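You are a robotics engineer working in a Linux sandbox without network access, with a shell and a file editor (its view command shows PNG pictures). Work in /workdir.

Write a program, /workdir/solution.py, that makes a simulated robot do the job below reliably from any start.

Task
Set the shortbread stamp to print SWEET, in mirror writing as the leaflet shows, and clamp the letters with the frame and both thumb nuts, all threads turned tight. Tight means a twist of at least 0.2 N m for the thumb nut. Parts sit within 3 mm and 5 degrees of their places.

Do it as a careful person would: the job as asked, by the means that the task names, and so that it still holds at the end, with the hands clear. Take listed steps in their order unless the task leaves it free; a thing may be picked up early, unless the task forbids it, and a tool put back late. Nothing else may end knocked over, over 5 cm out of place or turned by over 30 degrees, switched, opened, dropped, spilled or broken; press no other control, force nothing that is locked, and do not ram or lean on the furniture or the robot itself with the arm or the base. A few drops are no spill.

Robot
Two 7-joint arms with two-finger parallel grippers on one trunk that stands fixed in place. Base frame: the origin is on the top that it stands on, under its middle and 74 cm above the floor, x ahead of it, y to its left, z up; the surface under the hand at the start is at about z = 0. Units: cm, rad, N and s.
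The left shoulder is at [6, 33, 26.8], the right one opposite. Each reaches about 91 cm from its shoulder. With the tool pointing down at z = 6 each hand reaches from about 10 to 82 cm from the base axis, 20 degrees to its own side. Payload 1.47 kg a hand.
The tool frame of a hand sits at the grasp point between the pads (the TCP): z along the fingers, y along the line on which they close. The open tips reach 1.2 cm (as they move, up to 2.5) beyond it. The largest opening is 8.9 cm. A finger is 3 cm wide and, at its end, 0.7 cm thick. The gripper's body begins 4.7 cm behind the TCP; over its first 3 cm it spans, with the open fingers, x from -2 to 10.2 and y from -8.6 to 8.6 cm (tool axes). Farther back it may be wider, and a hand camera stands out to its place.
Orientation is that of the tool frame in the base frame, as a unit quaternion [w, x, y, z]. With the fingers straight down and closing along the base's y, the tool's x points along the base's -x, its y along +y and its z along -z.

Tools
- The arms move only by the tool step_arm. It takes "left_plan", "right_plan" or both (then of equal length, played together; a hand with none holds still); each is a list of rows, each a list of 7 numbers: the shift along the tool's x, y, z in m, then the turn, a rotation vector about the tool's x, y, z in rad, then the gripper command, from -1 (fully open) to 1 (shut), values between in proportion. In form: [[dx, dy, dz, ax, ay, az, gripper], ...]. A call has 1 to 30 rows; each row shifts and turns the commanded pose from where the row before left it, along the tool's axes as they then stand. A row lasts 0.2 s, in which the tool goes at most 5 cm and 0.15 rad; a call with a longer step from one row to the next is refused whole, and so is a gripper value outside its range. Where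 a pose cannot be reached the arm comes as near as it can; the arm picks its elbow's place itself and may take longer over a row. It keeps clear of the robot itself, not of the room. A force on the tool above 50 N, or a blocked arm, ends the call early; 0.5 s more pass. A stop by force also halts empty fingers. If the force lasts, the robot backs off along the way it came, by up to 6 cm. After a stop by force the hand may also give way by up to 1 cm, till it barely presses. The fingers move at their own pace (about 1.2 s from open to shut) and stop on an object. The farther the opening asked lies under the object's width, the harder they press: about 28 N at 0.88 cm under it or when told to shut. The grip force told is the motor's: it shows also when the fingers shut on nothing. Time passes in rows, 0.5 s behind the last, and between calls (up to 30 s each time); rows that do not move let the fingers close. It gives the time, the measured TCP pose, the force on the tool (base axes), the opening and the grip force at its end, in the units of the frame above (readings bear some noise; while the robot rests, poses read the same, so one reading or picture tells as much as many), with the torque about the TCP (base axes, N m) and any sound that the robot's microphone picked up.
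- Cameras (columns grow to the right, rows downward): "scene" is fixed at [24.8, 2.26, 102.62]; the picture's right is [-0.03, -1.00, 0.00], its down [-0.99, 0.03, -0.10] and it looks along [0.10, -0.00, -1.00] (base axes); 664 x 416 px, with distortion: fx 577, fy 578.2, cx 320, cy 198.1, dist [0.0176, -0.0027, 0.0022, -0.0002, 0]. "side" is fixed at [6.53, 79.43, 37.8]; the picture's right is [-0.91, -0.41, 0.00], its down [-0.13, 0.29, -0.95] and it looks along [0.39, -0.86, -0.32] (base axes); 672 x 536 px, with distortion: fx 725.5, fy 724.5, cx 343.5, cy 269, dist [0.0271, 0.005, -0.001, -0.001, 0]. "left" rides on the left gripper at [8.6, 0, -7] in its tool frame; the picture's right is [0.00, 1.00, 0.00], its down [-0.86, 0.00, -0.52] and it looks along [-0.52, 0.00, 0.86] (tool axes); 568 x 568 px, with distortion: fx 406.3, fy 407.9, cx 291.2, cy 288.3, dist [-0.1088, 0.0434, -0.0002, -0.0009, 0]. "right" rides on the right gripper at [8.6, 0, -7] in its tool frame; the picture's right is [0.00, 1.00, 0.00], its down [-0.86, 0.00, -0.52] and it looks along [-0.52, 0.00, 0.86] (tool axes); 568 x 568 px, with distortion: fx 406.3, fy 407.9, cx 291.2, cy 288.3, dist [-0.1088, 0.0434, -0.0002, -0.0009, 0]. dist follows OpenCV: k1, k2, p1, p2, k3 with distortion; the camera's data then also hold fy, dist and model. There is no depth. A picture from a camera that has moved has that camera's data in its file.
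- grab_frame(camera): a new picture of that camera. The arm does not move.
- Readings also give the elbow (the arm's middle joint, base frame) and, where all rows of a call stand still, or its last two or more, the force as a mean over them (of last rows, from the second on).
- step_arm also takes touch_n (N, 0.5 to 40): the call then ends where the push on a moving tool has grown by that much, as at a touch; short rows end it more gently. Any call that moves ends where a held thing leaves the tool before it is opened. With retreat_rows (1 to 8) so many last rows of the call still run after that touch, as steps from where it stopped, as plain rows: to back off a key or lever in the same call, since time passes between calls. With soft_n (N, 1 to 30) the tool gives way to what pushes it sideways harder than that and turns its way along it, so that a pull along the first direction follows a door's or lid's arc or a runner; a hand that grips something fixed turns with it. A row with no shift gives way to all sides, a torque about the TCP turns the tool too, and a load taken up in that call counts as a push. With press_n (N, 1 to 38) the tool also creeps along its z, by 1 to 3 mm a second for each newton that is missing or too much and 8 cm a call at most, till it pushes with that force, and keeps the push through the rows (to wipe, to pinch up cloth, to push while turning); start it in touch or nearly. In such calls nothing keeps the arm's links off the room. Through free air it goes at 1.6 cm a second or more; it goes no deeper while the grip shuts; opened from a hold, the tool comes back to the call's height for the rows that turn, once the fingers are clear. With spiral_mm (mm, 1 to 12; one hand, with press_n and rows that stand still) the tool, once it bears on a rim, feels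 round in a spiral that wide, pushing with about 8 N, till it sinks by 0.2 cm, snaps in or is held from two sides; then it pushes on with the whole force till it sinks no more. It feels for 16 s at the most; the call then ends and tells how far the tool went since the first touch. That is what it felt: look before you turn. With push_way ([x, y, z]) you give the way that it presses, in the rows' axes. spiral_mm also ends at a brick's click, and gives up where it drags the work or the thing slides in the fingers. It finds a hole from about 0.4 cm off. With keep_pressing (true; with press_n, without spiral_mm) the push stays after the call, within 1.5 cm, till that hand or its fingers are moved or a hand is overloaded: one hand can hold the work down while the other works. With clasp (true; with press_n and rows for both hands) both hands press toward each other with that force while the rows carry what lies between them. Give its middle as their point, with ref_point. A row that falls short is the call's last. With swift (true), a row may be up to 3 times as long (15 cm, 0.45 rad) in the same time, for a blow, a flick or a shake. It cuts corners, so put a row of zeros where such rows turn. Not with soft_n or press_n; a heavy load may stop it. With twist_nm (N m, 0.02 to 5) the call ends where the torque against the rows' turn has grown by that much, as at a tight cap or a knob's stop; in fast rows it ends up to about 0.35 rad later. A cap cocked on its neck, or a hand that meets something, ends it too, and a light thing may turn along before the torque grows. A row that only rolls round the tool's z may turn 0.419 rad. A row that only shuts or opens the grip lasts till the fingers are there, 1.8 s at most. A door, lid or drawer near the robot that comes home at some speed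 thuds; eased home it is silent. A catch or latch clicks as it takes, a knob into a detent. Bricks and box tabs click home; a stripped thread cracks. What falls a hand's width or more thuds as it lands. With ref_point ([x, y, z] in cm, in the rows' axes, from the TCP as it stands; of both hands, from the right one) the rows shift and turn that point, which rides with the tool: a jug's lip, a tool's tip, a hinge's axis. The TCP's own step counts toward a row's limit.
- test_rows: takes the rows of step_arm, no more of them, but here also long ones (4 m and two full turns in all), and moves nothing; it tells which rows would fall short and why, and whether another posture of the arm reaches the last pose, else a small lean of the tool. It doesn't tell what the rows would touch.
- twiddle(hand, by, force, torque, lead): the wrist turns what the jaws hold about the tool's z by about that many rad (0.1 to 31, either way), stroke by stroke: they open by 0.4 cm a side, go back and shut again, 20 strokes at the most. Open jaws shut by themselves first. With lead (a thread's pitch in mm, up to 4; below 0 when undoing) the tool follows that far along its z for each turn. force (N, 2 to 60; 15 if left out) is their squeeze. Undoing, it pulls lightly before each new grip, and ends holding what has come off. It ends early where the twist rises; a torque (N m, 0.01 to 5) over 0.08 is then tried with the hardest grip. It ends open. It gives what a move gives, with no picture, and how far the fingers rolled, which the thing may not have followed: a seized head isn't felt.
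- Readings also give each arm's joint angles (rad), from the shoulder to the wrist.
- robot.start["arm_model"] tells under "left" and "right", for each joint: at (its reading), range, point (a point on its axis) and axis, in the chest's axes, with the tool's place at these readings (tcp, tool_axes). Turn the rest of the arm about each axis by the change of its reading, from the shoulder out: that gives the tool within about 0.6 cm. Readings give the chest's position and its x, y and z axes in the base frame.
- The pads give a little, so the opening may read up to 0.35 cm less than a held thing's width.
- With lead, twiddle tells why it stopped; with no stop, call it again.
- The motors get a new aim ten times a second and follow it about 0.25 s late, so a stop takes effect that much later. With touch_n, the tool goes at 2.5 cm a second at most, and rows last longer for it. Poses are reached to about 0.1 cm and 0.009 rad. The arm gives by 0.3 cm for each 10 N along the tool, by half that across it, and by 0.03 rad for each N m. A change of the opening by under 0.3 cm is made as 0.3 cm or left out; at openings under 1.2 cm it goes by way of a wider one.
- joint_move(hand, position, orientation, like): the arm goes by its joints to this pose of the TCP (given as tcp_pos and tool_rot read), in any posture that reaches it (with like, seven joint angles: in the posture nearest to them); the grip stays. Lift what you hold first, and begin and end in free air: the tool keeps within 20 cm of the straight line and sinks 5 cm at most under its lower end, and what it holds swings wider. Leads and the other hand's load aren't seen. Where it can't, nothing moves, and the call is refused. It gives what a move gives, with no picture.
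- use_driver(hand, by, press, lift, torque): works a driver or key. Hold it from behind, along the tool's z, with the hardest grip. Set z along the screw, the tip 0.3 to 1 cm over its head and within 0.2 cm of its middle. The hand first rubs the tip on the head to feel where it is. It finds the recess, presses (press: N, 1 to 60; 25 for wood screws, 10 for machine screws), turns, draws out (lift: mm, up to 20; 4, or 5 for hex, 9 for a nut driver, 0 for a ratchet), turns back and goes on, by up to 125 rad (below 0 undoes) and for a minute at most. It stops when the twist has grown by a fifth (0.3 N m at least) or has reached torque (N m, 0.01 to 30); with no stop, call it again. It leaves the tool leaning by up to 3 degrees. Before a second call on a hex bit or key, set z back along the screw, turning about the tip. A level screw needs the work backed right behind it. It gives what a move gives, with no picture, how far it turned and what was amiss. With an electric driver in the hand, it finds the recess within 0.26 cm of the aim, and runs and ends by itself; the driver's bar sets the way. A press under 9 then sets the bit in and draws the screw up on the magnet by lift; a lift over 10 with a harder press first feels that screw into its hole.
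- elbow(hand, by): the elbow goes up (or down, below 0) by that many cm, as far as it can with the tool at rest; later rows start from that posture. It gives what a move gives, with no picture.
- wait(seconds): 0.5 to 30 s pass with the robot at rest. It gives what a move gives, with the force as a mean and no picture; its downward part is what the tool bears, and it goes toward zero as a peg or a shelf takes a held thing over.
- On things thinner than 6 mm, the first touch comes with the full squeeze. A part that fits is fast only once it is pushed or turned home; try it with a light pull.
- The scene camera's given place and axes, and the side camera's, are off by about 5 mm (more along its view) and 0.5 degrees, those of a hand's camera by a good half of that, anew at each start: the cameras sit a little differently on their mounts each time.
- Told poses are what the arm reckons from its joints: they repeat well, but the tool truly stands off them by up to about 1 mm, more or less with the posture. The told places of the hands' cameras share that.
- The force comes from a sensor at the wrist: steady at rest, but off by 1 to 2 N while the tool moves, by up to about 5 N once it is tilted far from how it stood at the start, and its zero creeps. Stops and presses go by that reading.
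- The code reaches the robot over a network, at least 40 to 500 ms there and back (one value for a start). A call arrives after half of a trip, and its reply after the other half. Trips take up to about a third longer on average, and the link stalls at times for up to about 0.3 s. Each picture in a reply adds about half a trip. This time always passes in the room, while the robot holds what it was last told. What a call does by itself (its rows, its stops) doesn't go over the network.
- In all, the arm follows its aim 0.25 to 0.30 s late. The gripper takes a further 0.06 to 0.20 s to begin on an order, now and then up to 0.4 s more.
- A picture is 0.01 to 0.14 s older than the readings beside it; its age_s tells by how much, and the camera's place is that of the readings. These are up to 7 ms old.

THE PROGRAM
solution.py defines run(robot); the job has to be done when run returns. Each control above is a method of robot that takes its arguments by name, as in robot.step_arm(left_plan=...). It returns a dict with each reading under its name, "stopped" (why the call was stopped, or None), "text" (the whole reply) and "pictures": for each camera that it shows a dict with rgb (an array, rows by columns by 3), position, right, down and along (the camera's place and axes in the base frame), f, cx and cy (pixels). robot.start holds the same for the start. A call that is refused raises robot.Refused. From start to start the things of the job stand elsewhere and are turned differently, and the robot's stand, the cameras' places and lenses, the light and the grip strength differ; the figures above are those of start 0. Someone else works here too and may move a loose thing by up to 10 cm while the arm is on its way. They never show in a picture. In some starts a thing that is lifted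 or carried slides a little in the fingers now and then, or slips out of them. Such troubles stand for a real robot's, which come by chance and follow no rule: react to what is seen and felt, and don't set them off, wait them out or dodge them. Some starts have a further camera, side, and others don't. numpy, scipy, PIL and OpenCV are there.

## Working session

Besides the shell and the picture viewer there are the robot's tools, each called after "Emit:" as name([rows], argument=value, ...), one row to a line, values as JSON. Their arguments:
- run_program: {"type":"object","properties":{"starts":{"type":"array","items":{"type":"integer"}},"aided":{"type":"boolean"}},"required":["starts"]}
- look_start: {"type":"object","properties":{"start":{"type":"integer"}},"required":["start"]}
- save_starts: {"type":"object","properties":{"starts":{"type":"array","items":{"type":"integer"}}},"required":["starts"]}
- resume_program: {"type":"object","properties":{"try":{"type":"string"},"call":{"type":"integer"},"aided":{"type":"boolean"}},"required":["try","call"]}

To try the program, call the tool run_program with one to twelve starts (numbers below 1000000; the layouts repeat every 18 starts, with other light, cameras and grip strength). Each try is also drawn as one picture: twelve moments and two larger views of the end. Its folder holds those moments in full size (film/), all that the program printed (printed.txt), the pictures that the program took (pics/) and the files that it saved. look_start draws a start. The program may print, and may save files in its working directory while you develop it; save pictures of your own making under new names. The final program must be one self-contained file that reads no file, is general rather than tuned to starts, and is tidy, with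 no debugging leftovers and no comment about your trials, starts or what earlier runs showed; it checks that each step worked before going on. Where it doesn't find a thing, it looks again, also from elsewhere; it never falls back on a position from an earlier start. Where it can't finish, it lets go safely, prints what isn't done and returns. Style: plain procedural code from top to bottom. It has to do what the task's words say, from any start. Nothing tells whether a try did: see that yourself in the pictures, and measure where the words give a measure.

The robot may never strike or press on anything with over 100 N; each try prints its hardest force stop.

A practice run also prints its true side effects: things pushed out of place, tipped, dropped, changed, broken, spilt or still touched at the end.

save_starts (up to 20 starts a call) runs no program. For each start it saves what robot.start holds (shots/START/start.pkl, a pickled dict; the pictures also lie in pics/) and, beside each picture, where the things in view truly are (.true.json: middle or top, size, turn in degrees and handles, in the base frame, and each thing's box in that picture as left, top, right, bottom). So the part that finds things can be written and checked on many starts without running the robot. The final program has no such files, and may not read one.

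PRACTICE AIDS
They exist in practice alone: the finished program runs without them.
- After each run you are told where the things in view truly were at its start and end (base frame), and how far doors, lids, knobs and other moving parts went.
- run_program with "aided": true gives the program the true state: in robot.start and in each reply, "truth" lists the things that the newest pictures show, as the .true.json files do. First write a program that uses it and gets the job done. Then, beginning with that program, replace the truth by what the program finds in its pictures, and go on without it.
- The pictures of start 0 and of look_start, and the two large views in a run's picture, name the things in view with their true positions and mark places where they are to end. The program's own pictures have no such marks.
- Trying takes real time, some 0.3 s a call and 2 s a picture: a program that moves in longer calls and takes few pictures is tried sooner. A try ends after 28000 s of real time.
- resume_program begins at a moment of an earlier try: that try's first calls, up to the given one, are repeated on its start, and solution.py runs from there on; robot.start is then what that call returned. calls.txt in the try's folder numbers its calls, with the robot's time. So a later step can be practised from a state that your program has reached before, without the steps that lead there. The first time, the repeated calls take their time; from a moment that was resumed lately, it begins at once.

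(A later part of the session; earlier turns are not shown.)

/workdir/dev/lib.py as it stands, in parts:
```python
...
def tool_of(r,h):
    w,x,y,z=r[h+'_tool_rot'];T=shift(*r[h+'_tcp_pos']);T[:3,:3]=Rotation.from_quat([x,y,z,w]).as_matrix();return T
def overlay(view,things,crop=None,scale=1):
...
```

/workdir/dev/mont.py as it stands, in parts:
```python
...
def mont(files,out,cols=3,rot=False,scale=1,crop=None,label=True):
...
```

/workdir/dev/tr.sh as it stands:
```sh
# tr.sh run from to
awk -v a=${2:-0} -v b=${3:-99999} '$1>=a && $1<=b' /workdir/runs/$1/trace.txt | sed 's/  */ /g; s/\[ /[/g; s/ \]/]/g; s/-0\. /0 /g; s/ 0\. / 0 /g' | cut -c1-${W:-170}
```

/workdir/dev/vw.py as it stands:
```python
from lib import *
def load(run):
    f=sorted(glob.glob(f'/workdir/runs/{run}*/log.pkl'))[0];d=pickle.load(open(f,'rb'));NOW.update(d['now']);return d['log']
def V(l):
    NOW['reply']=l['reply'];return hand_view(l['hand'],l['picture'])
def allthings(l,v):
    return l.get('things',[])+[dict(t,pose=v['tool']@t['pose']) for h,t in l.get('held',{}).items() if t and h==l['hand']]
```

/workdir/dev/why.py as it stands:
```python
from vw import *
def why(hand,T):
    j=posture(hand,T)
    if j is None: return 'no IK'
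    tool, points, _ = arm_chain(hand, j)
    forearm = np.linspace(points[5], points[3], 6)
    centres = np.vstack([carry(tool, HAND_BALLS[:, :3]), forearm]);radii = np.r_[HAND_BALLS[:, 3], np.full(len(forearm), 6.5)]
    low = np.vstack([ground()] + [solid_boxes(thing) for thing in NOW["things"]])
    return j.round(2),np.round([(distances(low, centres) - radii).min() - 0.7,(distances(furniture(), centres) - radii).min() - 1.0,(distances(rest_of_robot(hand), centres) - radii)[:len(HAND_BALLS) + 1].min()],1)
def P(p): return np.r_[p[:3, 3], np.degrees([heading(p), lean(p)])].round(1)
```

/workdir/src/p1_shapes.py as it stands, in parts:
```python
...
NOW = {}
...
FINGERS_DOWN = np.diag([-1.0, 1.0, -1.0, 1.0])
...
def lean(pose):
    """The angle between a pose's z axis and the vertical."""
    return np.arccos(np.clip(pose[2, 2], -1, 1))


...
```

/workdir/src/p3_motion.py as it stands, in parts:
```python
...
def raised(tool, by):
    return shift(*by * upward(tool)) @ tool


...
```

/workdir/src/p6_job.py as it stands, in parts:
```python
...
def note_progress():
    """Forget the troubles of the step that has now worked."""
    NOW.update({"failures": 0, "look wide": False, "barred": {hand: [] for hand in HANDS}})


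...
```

Emit:
run_program(starts=[554,557,545,549,550,558,560,561,562,566,571,573], aided=true)

```text
start 554: the program ran to its end; ended at 2088 s after 806 calls; force stops 0; side effects: stamp nut0 is still touched; picture: runs/018_start554/film.png
truly, at the start (base frame, cm): stamp block middle [30.8, 18.4, 2.5], turned -85.0 degrees; red letter tile middle [27.5, 39.1, 1.4], turned -140.0 degrees; blue letter tile middle [41.0, 50.6, 2.2], turned -132.0 degrees; yellow letter tile middle [27.4, 43.8, 1.4], turned -126.0 degrees; yellow letter tile middle [28.7, 41.4, 0.8], turned 174.0 degrees; green letter tile middle [38.7, 24.1, 2.2], turned -126.0 degrees; letter frame middle [44.5, -1.5, 2.3], turned -90.0 degrees; thumb nut middle [37.9, 13.6, 1.4], turned 129.0 degrees; thumb nut middle [39.4, 5.4, 1.4], turned -172.0 degrees; stamp leaflet middle [57.9, 20.0, 13.3], turned -90.0 degrees; teal work board middle [40.3, 20.0, 1.0], turned -90.0 degrees
truly, at the end (base frame, cm): stamp block middle [28.2, 7.9, 2.0], turned 90.0 degrees; red letter tile middle [28.2, 4.0, 3.0], turned -90.0 degrees; blue letter tile middle [28.2, 6.0, 3.0], turned -90.0 degrees; yellow letter tile middle [28.2, 9.8, 3.0], turned -90.0 degrees; yellow letter tile middle [28.2, 7.9, 3.0], turned -90.0 degrees; green letter tile middle [28.2, 11.8, 3.0], turned -90.0 degrees; letter frame middle [28.1, 7.9, 2.7], turned -90.0 degrees; thumb nut middle [28.2, 0.1, 5.9], turned 100.0 degrees; thumb nut middle [29.3, 0.6, 4.1], turned -92.0 degrees; teal work board middle [40.3, 20.0, 1.0], turned -90.0 degrees; orange letter tile middle [35.8, 49.0, 2.2], turned -90.0 degrees; purple letter tile middle [44.3, 43.5, 2.2], turned 0.0 degrees; stamp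 leaflet middle [57.9, 20.0, 13.3], turned -90.0 degrees
Looking again: the S tile slipped out of the fingers.
Looking again: the E tile slipped out of the fingers.
Looking again: the T tile has slid in the fingers.
Looking again: the T tile has slid in the fingers.
Looking again: the T tile slipped out of the fingers.
Looking again: the nut slipped out of the fingers.
Looking again: the nut slipped out of the fingers.
Looking again: the nut slipped out of the fingers.
Looking again: the nut did not find its seat.
Looking again: the nut did not find its seat.
dev: enough

start 557: the program ran to its end; ended at 1733 s after 804 calls; force stops 0; side effects: none; picture: runs/018_start557/film.png
truly, at the start (base frame, cm): stamp block middle [38.9, -19.8, 2.8], turned 22.0 degrees; red letter tile middle [50.4, -5.1, 2.2], turned -108.0 degrees; blue letter tile middle [45.9, -6.3, 2.2], turned 153.0 degrees; yellow letter tile middle [41.6, 14.9, 1.4], turned 172.0 degrees; yellow letter tile middle [46.0, -1.4, 2.2], turned 153.0 degrees; green letter tile middle [51.3, 10.2, 2.2], turned 169.0 degrees; letter frame middle [49.5, -41.5, 2.3], turned -90.0 degrees; thumb nut middle [36.0, -41.0, 0.9], turned 109.0 degrees; thumb nut middle [40.8, -53.9, 1.0], turned 17.0 degrees; purple letter tile middle [49.3, 3.5, 2.2], turned 0.0 degrees; orange letter tile middle [40.8, 9.0, 2.2], turned -90.0 degrees; stamp leaflet middle [62.9, -20.0, 13.3], turned -90.0 degrees; teal work board middle [45.3, -20.0, 1.0], turned -90.0 degrees
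truly, at the end (base frame, cm): stamp block middle [40.3, -21.9, 2.8], turned 90.0 degrees; red letter tile middle [40.3, -25.8, 3.8], turned 90.0 degrees; blue letter tile middle [40.3, -23.8, 3.8], turned -90.0 degrees; yellow letter tile middle [40.3, -19.9, 3.8], turned -90.0 degrees; yellow letter tile middle [40.3, -21.9, 3.8], turned -90.0 degrees; green letter tile middle [40.3, -18.0, 3.8], turned -90.0 degrees; letter frame middle [40.3, -21.9, 3.4], turned -90.0 degrees; thumb nut middle [40.2, -29.7, 4.3], turned -95.0 degrees; thumb nut middle [40.3, -14.1, 4.2], turned 88.0 degrees
Looking again: the S tile slipped out of the fingers.
Looking again: the W tile has moved.
Looking again: the nut slipped out of the fingers.
Looking again: the nut slipped out of the fingers.
Looking again: the nut slipped out of the fingers.
The stamp is set to print SWEET; the frame is on and both nuts are tight.

start 545: the program ran to its end; ended at 1604 s after 672 calls; force stops 0; side effects: none; picture: runs/018_start545/film.png
truly, at the start (base frame, cm): stamp block middle [42.0, 16.9, 2.8], turned 27.0 degrees; red letter tile middle [45.0, 37.1, 2.2], turned 171.0 degrees; blue letter tile middle [47.8, 52.2, 2.2], turned -52.0 degrees; yellow letter tile middle [47.8, 27.6, 2.2], turned 6.0 degrees; yellow letter tile middle [38.2, 44.3, 2.2], turned 165.0 degrees; green letter tile middle [32.5, 31.9, 1.4], turned 48.0 degrees; letter frame middle [49.5, -1.5, 2.3], turned -90.0 degrees; thumb nut middle [42.6, -4.6, 1.4], turned 16.0 degrees; thumb nut middle [37.4, -14.6, 0.6], turned 116.0 degrees; orange letter tile middle [40.8, 49.0, 2.2], turned -90.0 degrees; purple letter tile middle [49.3, 43.5, 2.2], turned 0.0 degrees;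 teal work board middle [45.3, 20.0, 1.0], turned -90.0 degrees; stamp leaflet middle [62.9, 20.0, 13.3], turned -90.0 degrees
truly, at the end (base frame, cm): stamp block middle [40.2, 16.0, 2.8], turned -90.0 degrees; red letter tile middle [40.2, 12.1, 3.8], turned 90.0 degrees; blue letter tile middle [40.2, 14.1, 3.8], turned -90.0 degrees; yellow letter tile middle [40.2, 16.0, 3.8], turned -90.0 degrees; yellow letter tile middle [40.2, 18.0, 3.8], turned -90.0 degrees; green letter tile middle [40.2, 19.9, 3.8], turned -90.0 degrees; letter frame middle [40.3, 16.0, 3.4], turned -90.0 degrees; thumb nut middle [40.2, 8.2, 4.2], turned 28.0 degrees; thumb nut middle [40.3, 23.8, 4.2], turned 174.0 degrees; orange letter tile middle [40.8, 49.0, 2.2], turned -90.0 degrees; purple letter tile middle [49.3, 43.5, 2.2], turned 0.0 degrees
Looking again: the E tile slipped out of the fingers.
Looking again: the E tile slipped out of the fingers.
Looking again: the nut slipped out of the fingers.
The stamp is set to print SWEET; the frame is on and both nuts are tight.

start 549: the program ran to its end; ended at 1323 s after 613 calls; force stops 0; side effects: none; picture: runs/018_start549/film.png
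truly, at the start (base frame, cm): stamp block middle [37.3, 15.0, 2.8], turned -90.0 degrees; red letter tile middle [33.6, 27.7, 2.2], turned 20.0 degrees; blue letter tile middle [35.9, 47.5, 2.2], turned -16.0 degrees; yellow letter tile middle [41.5, 45.7, 2.2], turned 77.0 degrees; yellow letter tile middle [30.1, 17.6, 0.8], turned 2.0 degrees; green letter tile middle [44.3, 16.3, 2.2], turned 85.0 degrees; letter frame middle [44.5, -6.5, 2.3], turned -90.0 degrees; thumb nut middle [39.9, -19.8, 0.6], turned 17.0 degrees; thumb nut middle [33.7, -18.6, 1.1], turned -11.0 degrees; purple letter tile middle [44.3, 38.5, 2.2], turned 0.0 degrees; stamp leaflet middle [57.9, 15.0, 13.3], turned -90.0 degrees; orange letter tile middle [35.8, 44.0, 2.2], turned -90.0 degrees; teal work board middle [40.3, 15.0, 1.0], turned -90.0 degrees
truly, at the end (base frame, cm): stamp block middle [37.0, 14.9, 2.8], turned -91.0 degrees; red letter tile middle [36.9, 11.0, 3.8], turned 89.0 degrees; blue letter tile middle [37.0, 12.9, 3.8], turned -92.0 degrees; yellow letter tile middle [37.1, 16.8, 3.8], turned -91.0 degrees; yellow letter tile middle [37.0, 14.9, 3.8], turned -91.0 degrees; green letter tile middle [37.1, 18.8, 3.8], turned -91.0 degrees; letter frame middle [36.9, 14.9, 3.4], turned -91.0 degrees; thumb nut middle [37.1, 22.7, 4.2], turned 134.0 degrees; thumb nut middle [36.9, 7.1, 4.2], turned 63.0 degrees; orange letter tile middle [35.8, 44.0, 2.2], turned -90.0 degrees; purple letter tile middle [44.3, 38.5, 2.2], turned 0.0 degrees
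The stamp is set to print SWEET; the frame is on and both nuts are tight.

start 550: the program ran to its end; ended at 475 s after 359 calls; force stops 0; side effects: stamp e2 is still touched; picture: runs/018_start550/film.png
truly, at the start (base frame, cm): stamp block middle [39.9, 14.7, 2.8], turned -9.0 degrees; red letter tile middle [48.6, 26.9, 2.2], turned -150.0 degrees; blue letter tile middle [45.2, 46.3, 2.2], turned 14.0 degrees; yellow letter tile middle [30.4, 28.7, 1.4], turned 57.0 degrees; yellow letter tile middle [34.1, 21.1, 0.8], turned 176.0 degrees; green letter tile middle [38.6, 54.7, 1.4], turned 2.0 degrees; letter frame middle [49.5, -1.5, 2.3], turned -90.0 degrees; thumb nut middle [42.4, -4.6, 1.4], turned 116.0 degrees; thumb nut middle [37.3, 4.7, 1.4], turned -110.0 degrees; stamp leaflet middle [62.9, 20.0, 13.3], turned -90.0 degrees; teal work board middle [45.3, 20.0, 1.0], turned -90.0 degrees; orange letter tile middle [40.8, 49.0, 2.2], turned -90.0 degrees; purple letter tile middle [49.3, 43.5, 2.2], turned 0.0 degrees
truly, at the end (base frame, cm): stamp block middle [42.2, 17.9, 2.8], turned -90.0 degrees; red letter tile middle [42.2, 14.0, 3.8], turned 90.0 degrees; blue letter tile middle [42.2, 15.9, 3.8], turned -91.0 degrees; yellow letter tile middle [30.4, 28.7, 1.4], turned 57.0 degrees; yellow letter tile middle [33.3, 9.9, 29.0], turned 0.0 degrees; green letter tile middle [38.6, 54.7, 1.4], turned 2.0 degrees; letter frame middle [49.5, -1.5, 2.3], turned -90.0 degrees; thumb nut middle [42.4, -4.6, 1.4], turned 116.0 degrees; thumb nut middle [37.3, 4.7, 1.4], turned -110.0 degrees; teal work board middle [45.3, 20.0, 1.0], turned -90.0 degrees; stamp leaflet middle [62.9, 20.0, 13.3], turned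 -90.0 degrees
Looking again: the left hand finds no free way.
Looking again: the left hand finds no free way.
Looking again: the left hand finds no free way.
Looking again: the left hand finds no free way.
Looking again: the left hand finds no free way.
dev: enough

start 558: the program ran to its end; ended at 1147 s after 571 calls; force stops 0; side effects: none; picture: runs/018_start558/film.png
truly, at the start (base frame, cm): stamp block middle [47.1, -1.6, 2.8], turned -97.0 degrees; red letter tile middle [32.5, 11.2, 1.4], turned -153.0 degrees; blue letter tile middle [45.6, 14.6, 2.2], turned -26.0 degrees; yellow letter tile middle [42.7, 34.6, 1.4], turned 113.0 degrees; yellow letter tile middle [38.6, 22.3, 2.2], turned -153.0 degrees; green letter tile middle [35.1, 11.6, 0.8], turned -12.0 degrees; letter frame middle [50.0, -22.4, 2.3], turned -90.0 degrees; thumb nut middle [42.0, -22.8, 1.4], turned 29.0 degrees; thumb nut middle [35.9, -30.9, 0.6], turned -123.0 degrees; purple letter tile middle [49.7, 22.6, 2.2], turned 0.0 degrees; stamp leaflet middle [63.4, -0.9, 13.3], turned -90.0 degrees; teal work board middle [45.7, -0.9, 1.0], turned -90.0 degrees; orange letter tile middle [41.2, 28.1, 2.2], turned -90.0 degrees
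truly, at the end (base frame, cm): stamp block middle [46.9, -0.8, 2.8], turned -97.0 degrees; red letter tile middle [46.4, -4.7, 3.8], turned 83.0 degrees; blue letter tile middle [46.7, -2.7, 3.8], turned -97.0 degrees; yellow letter tile middle [47.1, 1.1, 3.8], turned -97.0 degrees; yellow letter tile middle [46.9, -0.8, 3.8], turned -97.0 degrees; green letter tile middle [47.4, 3.0, 3.8], turned -97.0 degrees; letter frame middle [46.9, -0.9, 3.4], turned -97.0 degrees; thumb nut middle [45.9, -8.6, 4.2], turned 47.0 degrees; thumb nut middle [47.9, 6.9, 4.2], turned 74.0 degrees; orange letter tile middle [41.2, 28.1, 2.2], turned -90.0 degrees
The stamp is set to print SWEET; the frame is on and both nuts are tight.

start 560: the program ran to its end; ended at 1098 s after 529 calls; force stops 0; side effects: none; picture: runs/018_start560/film.png
truly, at the start (base frame, cm): stamp block middle [42.3, 10.0, 2.8], turned -90.0 degrees; red letter tile middle [31.3, 11.3, 1.4], turned 121.0 degrees; blue letter tile middle [35.8, 29.3, 1.4], turned -16.0 degrees; yellow letter tile middle [44.4, 35.5, 2.2], turned 6.0 degrees; yellow letter tile middle [51.0, 37.8, 2.2], turned -110.0 degrees; green letter tile middle [46.0, 48.2, 1.4], turned -89.0 degrees; letter frame middle [49.5, -11.5, 2.3], turned -90.0 degrees; thumb nut middle [41.8, -4.5, 1.4], turned -115.0 degrees; thumb nut middle [38.4, -24.2, 1.0], turned 22.0 degrees; stamp leaflet middle [62.9, 10.0, 13.3], turned -90.0 degrees; purple letter tile middle [49.3, 33.5, 2.2], turned 0.0 degrees; teal work board middle [45.3, 10.0, 1.0], turned -90.0 degrees; orange letter tile middle [40.8, 39.0, 2.2], turned -90.0 degrees
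truly, at the end (base frame, cm): stamp block middle [42.5, 10.0, 2.8], turned -92.0 degrees; red letter tile middle [42.4, 6.1, 3.8], turned 89.0 degrees; blue letter tile middle [42.4, 8.1, 3.8], turned -91.0 degrees; yellow letter tile middle [42.5, 10.0, 3.8], turned -92.0 degrees; yellow letter tile middle [42.6, 12.0, 3.8], turned -91.0 degrees; green letter tile middle [42.6, 13.9, 3.8], turned -92.0 degrees; letter frame middle [42.5, 10.1, 3.4], turned -92.0 degrees; thumb nut middle [42.3, 2.2, 4.2], turned -120.0 degrees; thumb nut middle [42.7, 17.8, 4.2], turned -46.0 degrees; orange letter tile middle [40.8, 39.0, 2.2], turned -90.0 degrees; purple letter tile middle [49.3, 33.5, 2.2], turned 0.0 degrees
The stamp is set to print SWEET; the frame is on and both nuts are tight.

start 561: the program ran to its end; ended at 1374 s after 665 calls; force stops 0; side effects: none; picture: runs/018_start561/film.png
truly, at the start (base frame, cm): stamp block middle [36.7, 7.4, 2.7], turned -41.0 degrees; red letter tile middle [41.8, 18.3, 2.2], turned 11.0 degrees; blue letter tile middle [39.0, 47.9, 1.4], turned -118.0 degrees; yellow letter tile middle [48.9, 56.3, 1.4], turned 13.0 degrees; yellow letter tile middle [32.0, 39.3, 1.4], turned -72.0 degrees; green letter tile middle [32.9, 33.6, 1.4], turned -40.0 degrees; letter frame middle [49.6, -8.5, 2.3], turned -91.0 degrees; thumb nut middle [49.0, 12.7, 1.4], turned -135.0 degrees; thumb nut middle [36.1, -15.6, 1.0], turned -172.0 degrees; stamp leaflet middle [63.2, 12.8, 13.3], turned -91.0 degrees; teal work board middle [45.6, 13.0, 1.0], turned -91.0 degrees; orange letter tile middle [41.5, 42.1, 2.2], turned -91.0 degrees; purple letter tile middle [49.9, 36.5, 2.2], turned -1.0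 degrees
truly, at the end (base frame, cm): stamp block middle [40.2, 3.1, 2.8], turned 89.0 degrees; red letter tile middle [40.1, -0.8, 3.8], turned 89.0 degrees; blue letter tile middle [40.2, 1.1, 3.8], turned -91.0 degrees; yellow letter tile middle [40.2, 5.0, 3.8], turned -91.0 degrees; yellow letter tile middle [40.2, 3.1, 3.8], turned -91.0 degrees; green letter tile middle [40.2, 7.0, 3.8], turned -92.0 degrees; letter frame middle [40.1, 3.2, 3.4], turned -91.0 degrees; thumb nut middle [40.3, 10.9, 4.2], turned 122.0 degrees; thumb nut middle [40.0, -4.7, 4.2], turned -178.0 degrees; orange letter tile middle [41.5, 42.1, 2.2], turned -91.0 degrees; purple letter tile middle [49.9, 36.5, 2.2], turned -1.0 degrees
Looking again: the E tile has moved.
Looking again: the T tile slipped out of the fingers.
The stamp is set to print SWEET; the frame is on and both nuts are tight.

start 562: the program ran to its end; ended at 1143 s after 527 calls; force stops 0; side effects: none; picture: runs/018_start562/film.png
truly, at the start (base frame, cm): stamp block middle [42.5, 19.5, 2.8], turned -90.0 degrees; red letter tile middle [32.0, 35.9, 1.4], turned -100.0 degrees; blue letter tile middle [45.0, 48.0, 2.2], turned -54.0 degrees; yellow letter tile middle [33.7, 31.5, 1.4], turned -81.0 degrees; yellow letter tile middle [35.7, 24.6, 1.4], turned 99.0 degrees; green letter tile middle [48.2, 34.0, 2.2], turned -23.0 degrees; letter frame middle [49.6, -2.1, 2.3], turned -90.0 degrees; thumb nut middle [40.4, -11.8, 1.4], turned 159.0 degrees; thumb nut middle [48.6, 10.8, 1.4], turned -142.0 degrees; orange letter tile middle [41.1, 48.5, 2.2], turned -90.0 degrees; purple letter tile middle [49.6, 42.9, 2.2], turned 0.0 degrees; stamp leaflet middle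 [63.1, 19.4, 13.3], turned -90.0 degrees; teal work board middle [45.5, 19.5, 1.0], turned -90.0 degrees
truly, at the end (base frame, cm): stamp block middle [42.4, 19.5, 2.8], turned -91.0 degrees; red letter tile middle [42.3, 15.6, 3.8], turned -92.0 degrees; blue letter tile middle [42.4, 17.5, 3.8], turned -91.0 degrees; yellow letter tile middle [42.4, 21.4, 3.8], turned -91.0 degrees; yellow letter tile middle [42.4, 19.5, 3.8], turned -92.0 degrees; green letter tile middle [42.5, 23.3, 3.8], turned -91.0 degrees; letter frame middle [42.4, 19.5, 3.4], turned -92.0 degrees; thumb nut middle [42.6, 27.2, 4.2], turned -143.0 degrees; thumb nut middle [42.2, 11.7, 4.2], turned -146.0 degrees; orange letter tile middle [41.1, 48.5, 2.2], turned -90.0 degrees; purple letter tile middle [49.6, 42.9, 2.2], turned 0.0 degrees
Looking again: the E tile has moved.
The stamp is set to print SWEET; the frame is on and both nuts are tight.

start 566: the program ran to its end; ended at 1115 s after 458 calls; force stops 0; side effects: stamp frame is still touched; picture: runs/018_start566/film.png
truly, at the start (base frame, cm): stamp block middle [36.2, 11.2, 2.7], turned 5.0 degrees; red letter tile middle [34.2, 24.9, 1.4], turned -124.0 degrees; blue letter tile middle [34.2, 47.2, 1.4], turned -113.0 degrees; yellow letter tile middle [49.9, 49.2, 2.2], turned 5.0 degrees; yellow letter tile middle [41.1, 21.8, 2.2], turned -160.0 degrees; green letter tile middle [32.3, 30.6, 1.4], turned -160.0 degrees; letter frame middle [49.5, -1.5, 2.3], turned -90.0 degrees; thumb nut middle [45.8, 19.7, 1.4], turned -40.0 degrees; thumb nut middle [43.2, -11.7, 1.4], turned -166.0 degrees; purple letter tile middle [49.3, 43.5, 2.2], turned 0.0 degrees; orange letter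 tile middle [40.8, 49.0, 2.2], turned -90.0 degrees; stamp leaflet middle [62.9, 20.0, 13.3], turned -90.0 degrees; teal work board middle [45.3, 20.0, 1.0], turned -90.0 degrees
truly, at the end (base frame, cm): stamp block middle [32.3, 7.0, 2.0], turned 91.0 degrees; red letter tile middle [32.3, 3.1, 3.0], turned -89.0 degrees; blue letter tile middle [32.3, 5.1, 3.0], turned -89.0 degrees; yellow letter tile middle [32.2, 9.0, 3.0], turned -89.0 degrees; yellow letter tile middle [32.3, 7.0, 3.0], turned -90.0 degrees; green letter tile middle [32.2, 10.9, 3.0], turned -89.0 degrees; letter frame middle [35.8, 5.1, 1.7], turned -89.0 degrees; thumb nut middle [46.0, 19.6, 1.4], turned -40.0 degrees; thumb nut middle [32.3, -0.8, 4.0], turned -33.0 degrees; teal work board middle [45.5, 19.9, 1.0], turned -90.0 degrees; stamp leaflet middle [63.1, 20.0, 13.3], turned -90.0 degrees; purple letter tile middle [49.4, 43.5, 2.2], turned 0.0 degrees; orange letter tile middle [40.8, 48.9, 2.2], turned -90.0 degrees
Looking again: the block slipped out of the fingers.
Looking again: the frame slipped out of the fingers.
Looking again: the fingers cannot get at the frame.
Looking again: the nut did not find its seat.
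Looking again: the fingers met something on their way down.
Looking again: the fingers met something on their way down.
dev: enough

start 571: the program ran to its end; ended at 1187 s after 532 calls; force stops 0; side effects: none; picture: runs/018_start571/film.png
truly, at the start (base frame, cm): stamp block middle [40.0, 11.2, 2.8], turned -172.0 degrees; red letter tile middle [36.2, 34.0, 1.4], turned 13.0 degrees; blue letter tile middle [36.2, 48.4, 1.4], turned 155.0 degrees; yellow letter tile middle [35.8, 26.8, 0.8], turned 10.0 degrees; yellow letter tile middle [30.5, 19.0, 1.4], turned -111.0 degrees; green letter tile middle [49.6, 54.2, 1.4], turned 58.0 degrees; letter frame middle [49.8, -7.3, 2.3], turned -90.0 degrees; thumb nut middle [44.7, -8.4, 1.4], turned -109.0 degrees; thumb nut middle [40.9, -0.1, 1.4], turned 100.0 degrees; stamp leaflet middle [63.2, 14.2, 13.3], turned -90.0 degrees; teal work board middle [45.6, 14.3, 1.0], turned -90.0 degrees; orange letter tile middle [41.1, 43.3, 2.2], turned -90.0 degrees
truly, at the end (base frame, cm): stamp block middle [44.5, 16.0, 2.8], turned 91.0 degrees; red letter tile middle [44.5, 12.2, 3.8], turned 91.0 degrees; blue letter tile middle [44.5, 14.1, 3.8], turned -89.0 degrees; yellow letter tile middle [44.5, 16.0, 3.8], turned -89.0 degrees; yellow letter tile middle [44.5, 18.0, 3.8], turned -89.0 degrees; green letter tile middle [44.4, 20.0, 3.8], turned -90.0 degrees; letter frame middle [44.5, 16.0, 3.4], turned -89.0 degrees; thumb nut middle [44.4, 23.8, 4.2], turned -82.0 degrees; thumb nut middle [44.6, 8.2, 4.2], turned 100.0 degrees; orange letter tile middle [41.1, 43.3, 2.2], turned -90.0 degrees; purple letter tile middle [49.6, 37.8, 2.2], turned 0.0 degrees
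The stamp is set to print SWEET; the frame is on and both nuts are tight.

start 573: the program ran to its end; ended at 1402 s after 615 calls; force stops 0; side effects: none; picture: runs/018_start573/film.png
truly, at the start (base frame, cm): stamp block middle [36.1, 7.9, 2.6], turned 1.0 degrees; red letter tile middle [30.8, 25.2, 1.4], turned -73.0 degrees; blue letter tile middle [43.5, 45.6, 1.4], turned -109.0 degrees; yellow letter tile middle [41.8, 19.8, 2.2], turned 19.0 degrees; yellow letter tile middle [36.2, 44.9, 1.4], turned -78.0 degrees; green letter tile middle [35.9, 19.8, 1.7], turned 53.0 degrees; letter frame middle [50.3, -13.3, 2.3], turned -89.0 degrees; thumb nut middle [43.6, -5.4, 1.4], turned 110.0 degrees; thumb nut middle [37.4, -19.0, 1.0], turned -23.0 degrees; stamp leaflet middle [63.4, 8.4, 13.3], turned -89.0 degrees; orange letter tile middle [40.7, 37.0, 2.2], turned -89.0 degrees; teal work board middle [45.7, 8.1, 1.0], turned -89.0 degrees; purple letter tile middle [49.3, 31.7, 2.2], turned 1.0 degrees
truly, at the end (base frame, cm): stamp block middle [42.8, 5.9, 2.8], turned 91.0 degrees; red letter tile middle [42.8, 1.9, 3.8], turned -89.0 degrees; blue letter tile middle [42.8, 3.9, 3.8], turned -89.0 degrees; yellow letter tile middle [42.7, 5.8, 3.8], turned -89.0 degrees; yellow letter tile middle [42.7, 7.8, 3.8], turned -89.0 degrees; green letter tile middle [42.7, 9.7, 3.8], turned -89.0 degrees; letter frame middle [42.7, 6.0, 3.4], turned -89.0 degrees; thumb nut middle [42.9, -1.9, 4.2], turned 105.0 degrees; thumb nut middle [42.6, 13.7, 4.2], turned -74.0 degrees; orange letter tile middle [40.7, 37.0, 2.2], turned -89.0 degrees; purple letter tile middle [49.3, 31.7, 2.2], turned 1.0 degrees
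Looking again: the nut slipped out of the fingers.
Looking again: the nut slipped out of the fingers.
The stamp is set to print SWEET; the frame is on and both nuts are tight.
```

```bash
cd /workdir && W=210 sh dev/tr.sh 018_start554 1500 2100 | grep -v -E 'sight|check_hold'; echo; sh dev/tr.sh 018_start550 250 400 | uniq -c -f1 | cut -c1-140; echo; W=210 sh dev/tr.sh 018_start566 640 1000
```

```text
1509.5 take right frame gap 4.4 22.9 [2. 0 1.72] q7 -0.906
1517.3 track #108 True 1 [-0.02 0 0 0 0. -0.19]
1529.1 feel_in True [0.01 -0.02 -0.16 0.03 0.13 -0.32]
1547.5 inspect_plate #110 frame [28.14 7.8 2.86 -90.19 0.]
1547.5 find #110 frame [28.1 7.8 2.9 -90.2 0.] 0.00 None [-0.07 -0.09 -0.02]
1558.5 find #112 nut [39.4 5.3 1.4 -90.1 0.] 0.07 True 
1582.4 > ['take'] step_arm stopped in row 6 (right hand): the held thing left the tool
1584.4 SETBACK take the nut slipped out of the fingers
1626.4 survey #118 block [28.2 7.8 2.4 -90.2 0.] 0.00; nut [38. 13.6 1.4 -6.2 0.] 0.05; L [44.4 43.5 2.2 1.4 0.] 0.07; A [35.8 49.1 2.2 -91.4 0.] 0.27; nut [39.4 5.3 1.4 -6.1 0.] 0.02
1650.5 inspect_plate #120 block [28.14 7.85 2.34 -90.17 0.]
1661.1 find #122 nut [39.4 5.3 1.4 -90.1 0.] 0.07 True 
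1687.0 > ['take'] step_arm stopped in row 5 (right hand): the held thing left the tool
1689.2 SETBACK take the nut slipped out of the fingers
1745.7 survey #128 block [28.2 7.9 2.4 -90.1 0.] 0.00; nut [38. 13.6 1.4 0.1 0.] 0.03; L [44.4 43.4 2.2 0.8 0.] 0.07; A [35.9 49. 2.2 -91.1 0.] 0.29; nut [39.4 5.3 1.4 0.7 0.] 0.02
1769.3 inspect_plate #130 block [28.14 7.85 2.41 -90.17 0.]
1780.0 find #132 nut [39.4 5.2 1.4 -90.1 0.] 0.07 True 
1808.0 take right nut gap 2.44 23.8 [0. 0 2.22] q7 -2.293
1809.5 > ['line_up'] joint_move stopped (right hand): the held thing left the tool
1811.7 SETBACK insert/line_up the nut slipped out of the fingers
1862.2 survey #138 block [28.2 7.9 2.4 -90.1 0.] 0.00; L [44.4 43.4 2.2 -1.1 0.] 0.06; A [35.8 48.9 2.2 -91.4 0.] 0.19; nut [37.9 13.6 1.4 8.8 0.] 0.02; E [28.8 1. 3. -170.4 0.] 0.14
1889.3 inspect_plate #140 block [28.15 7.84 2.42 -90.16 0.]
1899.6 find #142 nut [37.9 13.5 1.4 -90.1 0.] 0.07 True 
1926.5 take right nut gap 2.52 19.9 [0. 0 2.22] q7 -2.672
1933.2 track #144 True 1 [-0.05 0.02 -0.01 0 0 -0.02]
1937.6 feel_in False [0 -0.02 -1.84 0.09 0.26 0.03]
1937.6 SETBACK insert the nut did not find its seat
1956.9 put_down right [41.31 11.94 1.35 -0.09 0.]
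2010.2 survey #150 block [28.2 7.8 2.4 -90.1 0.] 0.00; L [44.4 43.4 2.2 -0.8 0.] 0.05; A [35.8 49. 2.2 -91.5 0.] 0.22; nut [41.3 12. 1.4 2.2 0.] 0.02; E [28.7 -0.5 1. -7.5 100.3] 0.15; E [28.7 1.8 2.9 -168.3 0.
2038.7 inspect_plate #152 block [28.16 7.86 2.41 -90.14 0.]
2048.2 find #154 nut [41.3 11.9 1.4 -90.1 0.] 0.04 True 
2076.5 take right nut gap 2.44 21.2 [0. 0 2.22] q7 -2.724
2083.3 track #156 True 1 [-0.02 -0.01 -0.02 0 0 -0.02]
2087.9 feel_in False [-0.06 0.02 -1.86 0.2 -0.07 -0.17]
2087.9 SETBACK insert the nut did not find its seat
2087.9 real 2285 cpu 314

      1 251.6 take left W gap 1.79 24.0 [0. 0 2.38] q7 -0.065
      1 259.3 check_hold #20 [0 0 0 0 -0.27 -0.01]
      1 268.6 put_down left [44.17 33.93 2.2 150.02 0.]
      1 281.3 find #22 W [44.2 33.8 2.2 149.7 0.] 0.10 True 
      1 291.6 sight #23 [-0.02 -0.05 0 0 0 -0.76]
      1 299.6 take left W gap 1.79 27.1 [-0.8 0 2.38] q7 -0.55
      1 307.1 check_hold #24 [0.01 0 0 0.01 -0.15 -0.01]
      1 307.1 track #24 True 1 [0 0.01 -0.02 0 0. 0.04]
      1 314.9 feel_in True [-0.02 0.02 -0.04 -0.01 0.17 0.28]
      1 331.6 track #26 True 1 [0 -0.02 0.01 0 0 -0.05]
      1 331.6 find #26 W [42.1 15.9 3.9 -89.2 1.] 0.19 False [-0.04 -0.02 0.14]
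      1 343.6 find #28 E [34.1 21.1 0.8 -155.8 90.] 0.03 True 
      1 356.4 sight #29 [0. -0.03 0.01 -0.52 0 0.]
      1 364.4 take left E gap 1.79 26.7 [-1.25 0 2.48] q7 -1.873
     34 366.2 REFUSED joint_move it found no way there; nothing moved
      1 392.0 SETBACK relay/put_down the left hand finds no free way
     18 392.0 REFUSED joint_move it found no way there; nothing moved

668.3 survey #56 block [32.1 7.9 2.2 -90.2 0.] 0.00; frame [35.2 6.3 2.9 -90. 2.7] 0.00; L [49.2 43.4 2.2 0.5 0.] 0.05; A [40.7 49. 2.2 -88.6 0.] 0.14; nut [45.7 19.7 1.4 6.2 0.] 0.04; nut [43.1 -11.8 1.8 -148.
698.0 inspect_plate #58 frame [35.21 6.35 2.49 -90.29 33.53]
698.0 SETBACK lay_block/relay the fingers cannot get at the frame
734.5 survey #63 block [32.1 7.9 2.2 -90.2 0.] 0.00; nut [45.7 19.6 1.4 -10.3 0.] 0.03; L [49.3 43.4 2.2 1.5 0.] 0.09; A [40.7 48.9 2.2 -87.4 0.] 0.21; nut [43.1 -11.7 1.4 -2.5 0.] 0.05
761.4 inspect_plate #65 block [32.31 7.82 1.83 -91.13 0.]
772.6 find #67 nut [43.2 -11.7 1.4 -90. 0.] 0.07 True 
784.9 sight #68 [0.03 0.02 0 0 0 -0.]
793.4 take right nut gap 2.55 26.1 [0. 0 2.22] q7 -2.618
798.9 check_hold #69 [0 0 -0.02 -0.01 0.04 0.]
798.9 track #69 True 1 [-0.01 -0.18 0.01 0 0 -0.02]
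805.0 > ['feel_in'] step_arm pressed
808.7 > ['feel_in'] step_arm the right tool went since the first touch: [-0.14, -0.59, -0.83] | stopped in row 1 (right hand): it sank and bears again, or is held from two sides
816.4 feel_in False [0.34 -0.4 0.48 -0.07 -0.58 0.03]
816.4 SETBACK insert the nut did not find its seat
823.4 check_hold #70 [0 0 0. 0 0. 0.]
837.4 put_down right [42.13 7.86 1.35 -0.05 0.]
884.0 survey #75 block [32.1 7.8 2.4 -91.2 0.] 0.00; L [49.3 43.4 2.2 -0.3 0.] 0.04; A [40.7 48.9 2.2 -90.9 0.] 0.12; nut [42.7 7.6 1.4 3.2 0.] 0.02; nut [45.7 19.6 1.4 -3.4 0.] 0.03; E [33.4 8.8 1. 1.1 100.3] 
910.0 inspect_plate #77 block [32.65 7.96 2.32 -89.28 6.72]
925.2 track #78 True 1 [-0.35 0.23 0 0. 0 -0.36]
925.2 sight #78 [-0.35 0.23 0 0. 0 -0.36]
927.5 > ['reach_round'] step_arm stopped in row 11 (left hand): touch
930.4 SETBACK lay_block/relay/take/reach_round the fingers met something on their way down
982.7 survey #83 block [32.9 8.3 2.3 -89.6 6.7] 0.00; L [49.3 43.4 2.2 -0.8 0.] 0.04; A [40.7 48.9 2.2 -91.2 0.] 0.12; nut [45.7 19.7 1.4 1.9 0.] 0.02; nut [42.7 7.6 1.4 4.9 0.] 0.05
```

```bash
cd /workdir/dev && python - <<'E'
from why import *
ims=[]
for run,idx in(('018_start554',(136,139,140)),('018_start566',(57,58,61))):
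    L=load(run);note_progress()
    for i in idx:
        l=L[i];v=V(l);c=[t for t in l['things'] if t['kind']=='block'][0]['pose'][:3,3];ims.append(overlay(v,[],(c,180),1.5))
    print([(t['name'],t['centre'],t['yaw'],t['tilt']) for t in l['truth'] if any(k in t['name'] for k in('block','frame','nut'))])
mont(ims,'m1.png',3,scale=1)
E
W=190 sh tr.sh 018_start566 60 260 | grep -v -E 'sight|track'; W=190 sh tr.sh 018_start566 590 640
```

```text
[('stamp block', [28.2, 7.9, 2.0], 90.0, 0), ('letter frame', [28.1, 7.9, 2.7], -90.0, 0), ('thumb nut', [37.9, 13.6, 1.4], 129.0, 0), ('thumb nut', [29.3, 0.6, 4.1], -92.0, 90)]
[('stamp block', [32.7, 7.9, 2.0], 89.0, 0), ('letter frame', [35.9, 6.4, 2.0], -90.0, 58), ('thumb nut', [45.8, 19.7, 1.4], -40.0, 0), ('thumb nut', [43.2, -11.7, 1.4], -166.0, 0)]
88.7 inspect_plate #6 block [36.02 11.15 3.04 -175.38 4.08]
110.8 take left block gap 4.99 26.6 [0. 0 0.59] q7 0.799
112.3 > ['put_down'] joint_move stopped (left hand): the held thing left the tool
114.3 SETBACK lay_block/relay/put_down the block slipped out of the fingers
160.2 survey #12 frame [49.3 -1.6 2.4 -90.1 0.] 0.00; block [34. 6. 3.1 -13.8 3.9] 0.00; T [32.2 30.5 1.4 -159.4 0.] 0.06; E [49.9 49.1 2.2 5.5 0.] 0.03; L [49.2 43.4 2.2 -1.3 0.] 0.04; W [3
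187.2 inspect_plate #14 block [34.04 5.94 2.92 -13.94 3.33]
205.8 take left block gap 4.99 27.9 [0. 0 0.59] q7 -2.531
213.1 check_hold #16 [-0.01 0 0.02 0.05 0.12 0.01]
223.3 put_down left [33.13 7.87 2.4 89.95 0.]
233.5 inspect_plate #18 block [33.12 7.83 2.32 89.81 0.]
240.9 find #20 S [34.1 24.8 1.4 54.4 0.] 0.16 True 
594.4 inspect_plate #50 frame [49.44 -1.53 2.5 -90.02 0.]
594.4 find #50 frame [49.4 -1.5 2.5 -90. 0.] 0.00 None 
608.2 track #51 True 1 [-0.09 0.02 -0.02 0 0 -0.09]
608.2 sight #51 [-0.09 0.02 -0.02 0 0 -0.09]
617.0 take right frame gap 4.4 26.6 [2. 0 1.72] q7 -0.984
618.1 > ['line_up'] joint_move stopped (right hand): the held thing left the tool
619.9 SETBACK insert/line_up the frame slipped out of the fingers
```

View /workdir/dev/m1.png

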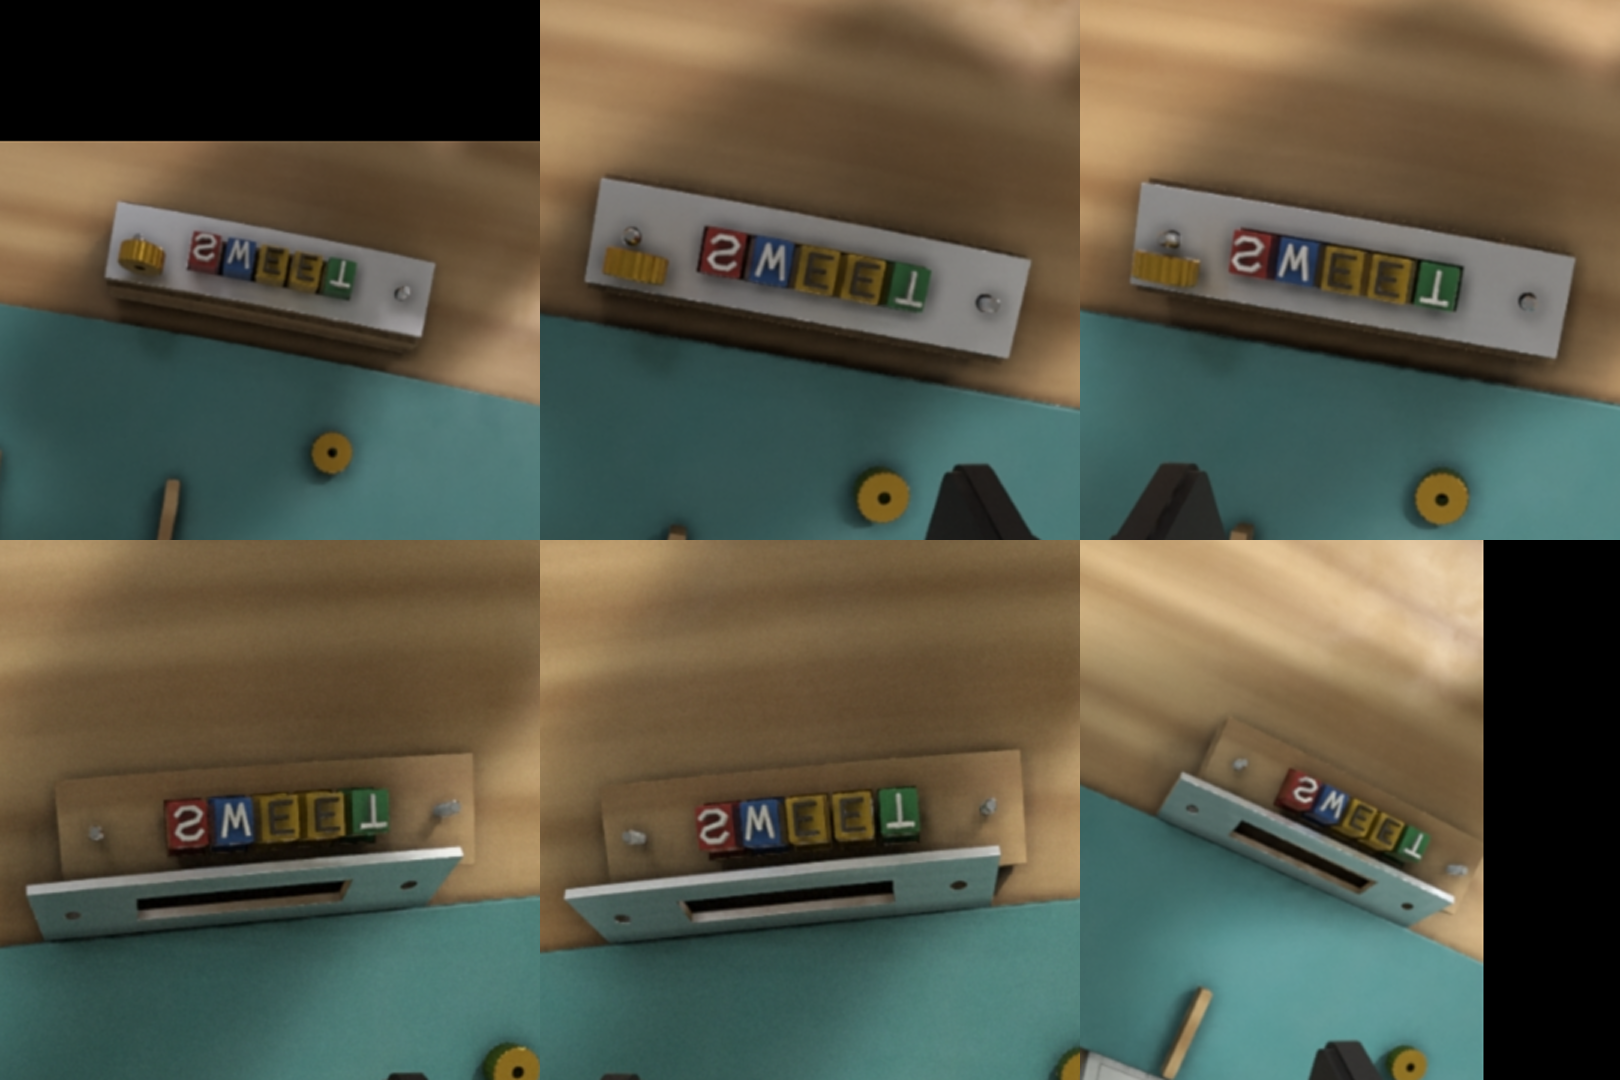

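```bash
cd /workdir/dev && python - <<'E'
from why import *
L=load('018_start550')
for g in NOW['barred']['left']: print(P(g@FINGERS_DOWN),why('left',g),why('left',raised(g,10))[0])
print('accepted pitched poses')
for f in sorted(glob.glob(f'/workdir/runs/01[4-8]*/log.pkl')):
    run=f.split('/')[-2];L=pickle.load(open(f,'rb'))['log']
    for i,l in enumerate(L):
        h=l['hand'];T=tool_of(l['reply'],h)@FINGERS_DOWN
        if lean(T)>.7: print(run[:3],run[9:],h[0],P(T).round(0),np.round(l['reply'][h+'_joint angles'],1),'from q7',round(L[i-1]['reply'][h+'_joint angles'][6],1))
E
grep -c REFUSED /workdir/runs/01[4-8]*/trace.txt | grep -v ':0'; sh tr.sh 018_start550 360 480 | uniq -c -f1 | cut -c1-140; sed -n '175,200p' /workdir/runs/018_start550/calls.txt | tr '\n' ';'
```

```text
[ 33.2  18.4   8.9 -90.   61.4] (array([ 0.92,  0.4 ,  0.  ,  2.18, -0.56,  1.54,  2.81]), array([ 4.6, 16.7, 13.4])) [ 0.94  0.18  0.    2.15 -0.55  1.76  2.69]
[ 33.2  12.4   8.9 -90.   61.4] (array([ 1.  ,  0.52,  0.  ,  1.97, -0.49,  1.64,  2.81]), array([ 4.8, 16.7,  9.1])) [ 1.02  0.33  0.    1.94 -0.5   1.84  2.71]
[  32.4   16.6    8.9 -120.    61.4] (array([ 1.12,  0.23,  0.  ,  2.44, -0.83,  1.36,  2.76]), array([ 6.7, 20.5,  6.3])) [ 1.15 -0.03  0.    2.43 -0.79  1.57  2.56]
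[  31.8   17.2    8.9 -150.    61.4] (array([ 1.21, -0.02,  0.  ,  2.8 , -1.24,  1.16,  2.75]), array([ 6.7, 24.1, -0.7])) [ 1.25 -0.41  0.    2.81 -1.08  1.34  2.4 ]
[ 31.2   8.4   8.9 -90.   61.4] (array([ 1.08,  0.58,  0.  ,  1.86, -0.43,  1.7 ,  2.83]), array([ 6.5, 18.5,  4.9])) [ 1.09  0.41  0.    1.82 -0.44  1.9   2.75]
accepted pitched poses
014 0 r [ 40.   8.  10. -90.  61.] [ 0.6  0.3  0.   2.3  1.8  0.8 -2.6] from q7 -1.1
014 6 l [ 34.   9.   9. -89.  62.] [ 1.   0.6 -0.   1.8 -0.5  1.7  2.8] from q7 -1.9
014 6 l [ 34.  11.   9. -89.  61.] [ 1.   0.6 -0.   1.9 -0.5  1.7  2.8] from q7 -0.6
014 6 l [ 45.  25.  10. -60.  62.] [ 0.5  0.7  0.   1.6 -0.5  1.8  2.8] from q7 1.5
015 10 l [33. 22.  9. 90. 62.] [-0.3  0.  -0.   2.8  1.1  1.2 -2.8] from q7 -1.9
015 15 l [43.  8. 10. 61. 62.] [ 0.1  0.4  0.   2.1  1.   1.3 -2.6] from q7 -1.4
015 9 r [ 28.  14.   9. -90.  61.] [ 1.   0.2  0.   2.4  2.3  0.7 -2.8] from q7 -1.7
016 0 l [  42.   12.   10. -120.   61.] [ 1.   0.4  0.   2.1 -0.9  1.4  2.6] from q7 1.7
016 0 l [  42.   12.   10. -120.   61.] [ 1.   0.4  0.   2.1 -0.9  1.4  2.6] from q7 2.1
016 0 r [ 34.   4.   9. -60.  61.] [ 0.5  0.4  0.   2.3  1.3  1.1 -2.6] from q7 -1.1
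016 13 r [ 34.  11.   9. -90.  61.] [ 0.8  0.3  0.   2.4  2.1  0.8 -2.7] from q7 -2.0
016 14 l [ 30.  23.   9. -30.  62.] [ 0.6  0.5 -0.1  2.1 -0.   1.7  3.1] from q7 -0.8
016 15 l [43.  8. 10. 61. 61.] [ 0.1  0.4  0.   2.1  1.   1.3 -2.6] from q7 -1.4
016 3 l [47. 20. 10. 90. 61.] [-0.1  0.3 -0.   2.3  1.2  1.2 -2.6] from q7 2.5
016 9 r [ 28.  14.   9. -90.  62.] [ 0.9  0.2  0.   2.4  2.3  0.7 -2.8] from q7 -1.7
017 11 r [ 41.  24.   9. -60.  61.] [ 0.7  0.8  0.   1.5  1.3  1.  -2.2] from q7 -1.3
017 11 l [ 46.  18.  10. -90.  61.] [ 0.8  0.6 -0.   1.8 -0.7  1.6  2.6] from q7 0.2
017 549 l [28. 16.  9. 90. 61.] [-0.1 -0.2 -0.   3.   1.3  1.1 -2.8] from q7 -1.5
017 550 l [ 32.   9.   9. -30.  62.] [ 0.6  0.7  0.   1.6  0.1  1.9 -3. ] from q7 -1.9
017 551 r [ 41.  24.   9. -60.  61.] [ 0.7  0.8  0.   1.5  1.3  1.1 -2.2] from q7 -1.3
017 551 l [ 46.  18.  10. -90.  61.] [ 0.7  0.6 -0.   1.8 -0.7  1.6  2.6] from q7 0.3
018 545 l [ 46.  28.  10. -90.  61.] [ 0.6  0.4 -0.   2.1 -0.8  1.4  2.6] from q7 0.8
018 549 l [ 28.  13.   9. -90.  62.] [ 1.1  0.4  0.   2.1 -0.4  1.6  2.9] from q7 0.5
018 554 l [31. 25.  8. 30. 52.] [ 0.   0.2 -0.   2.3  0.4  1.4 -2.9] from q7 -0.4
018 554 l [30. 25.  9. 30. 61.] [-0.1  0.3  0.   2.3  0.4  1.6 -2.9] from q7 1.0
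018 554 l [41. 21. 10. 90. 61.] [-0.2  0.2 -0.   2.5  1.2  1.2 -2.7] from q7 1.0
018 557 r [40. -6. 10. 90. 61.] [ 1.   0.8 -0.   1.6 -0.5  1.8  2.7] from q7 -0.7
018 558 r [ 34.   4.   9. -60.  62.] [ 0.5  0.4  0.   2.3  1.3  1.1 -2.6] from q7 -1.1
018 561 r [  39.   18.   10. -151.   61.] [ 1.1  0.4  0.1  2.1 -2.2  0.6  2.6] from q7 -1.9
018 571 r [ 33.  10.   8. -90.  61.] [ 0.8  0.3  0.   2.4  2.1  0.8 -2.7] from q7 -2.0
018 573 l [ 44.   5.  10. -59.  61.] [ 0.8  1.2 -0.1  0.8 -0.2  2.2  2.8] from q7 -1.4
/workdir/runs/014_start6/trace.txt:4
/workdir/runs/016_start11/trace.txt:47
/workdir/runs/016_start14/trace.txt:4
/workdir/runs/016_start3/trace.txt:4
/workdir/runs/017_start550/trace.txt:106
/workdir/runs/018_start550/trace.txt:178
/workdir/runs/018_start554/trace.txt:12
/workdir/runs/018_start561/trace.txt:14
      1 364.4 take left E gap 1.79 26.7 [-1.25 0 2.48] q7 -1.873
     34 366.2 REFUSED joint_move it found no way there; nothing moved
      1 392.0 SETBACK relay/put_down the left hand finds no free way
     36 392.0 REFUSED joint_move it found no way there; nothing moved
      1 412.9 SETBACK clear_hands/put_aside/put_down the left hand finds no free way
     36 412.9 REFUSED joint_move it found no way there; nothing moved
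      1 433.0 SETBACK clear_hands/put_aside/put_down the left hand finds no free way
     36 433.0 REFUSED joint_move it found no way there; nothing moved
      1 453.5 SETBACK clear_hands/put_aside/put_down the left hand finds no free way
     36 453.5 REFUSED joint_move it found no way there; nothing moved
      1 473.8 SETBACK clear_hands/put_aside/put_down the left hand finds no free way
      1 473.8 real 820 cpu 122
175 433.0 s step_arm;176 443.5 s joint_move;177 451.1 s step_arm;178 453.5 s step_arm;179 463.6 s joint_move;180 471.4 s step_arm;181 473.8 s step_arm;
```

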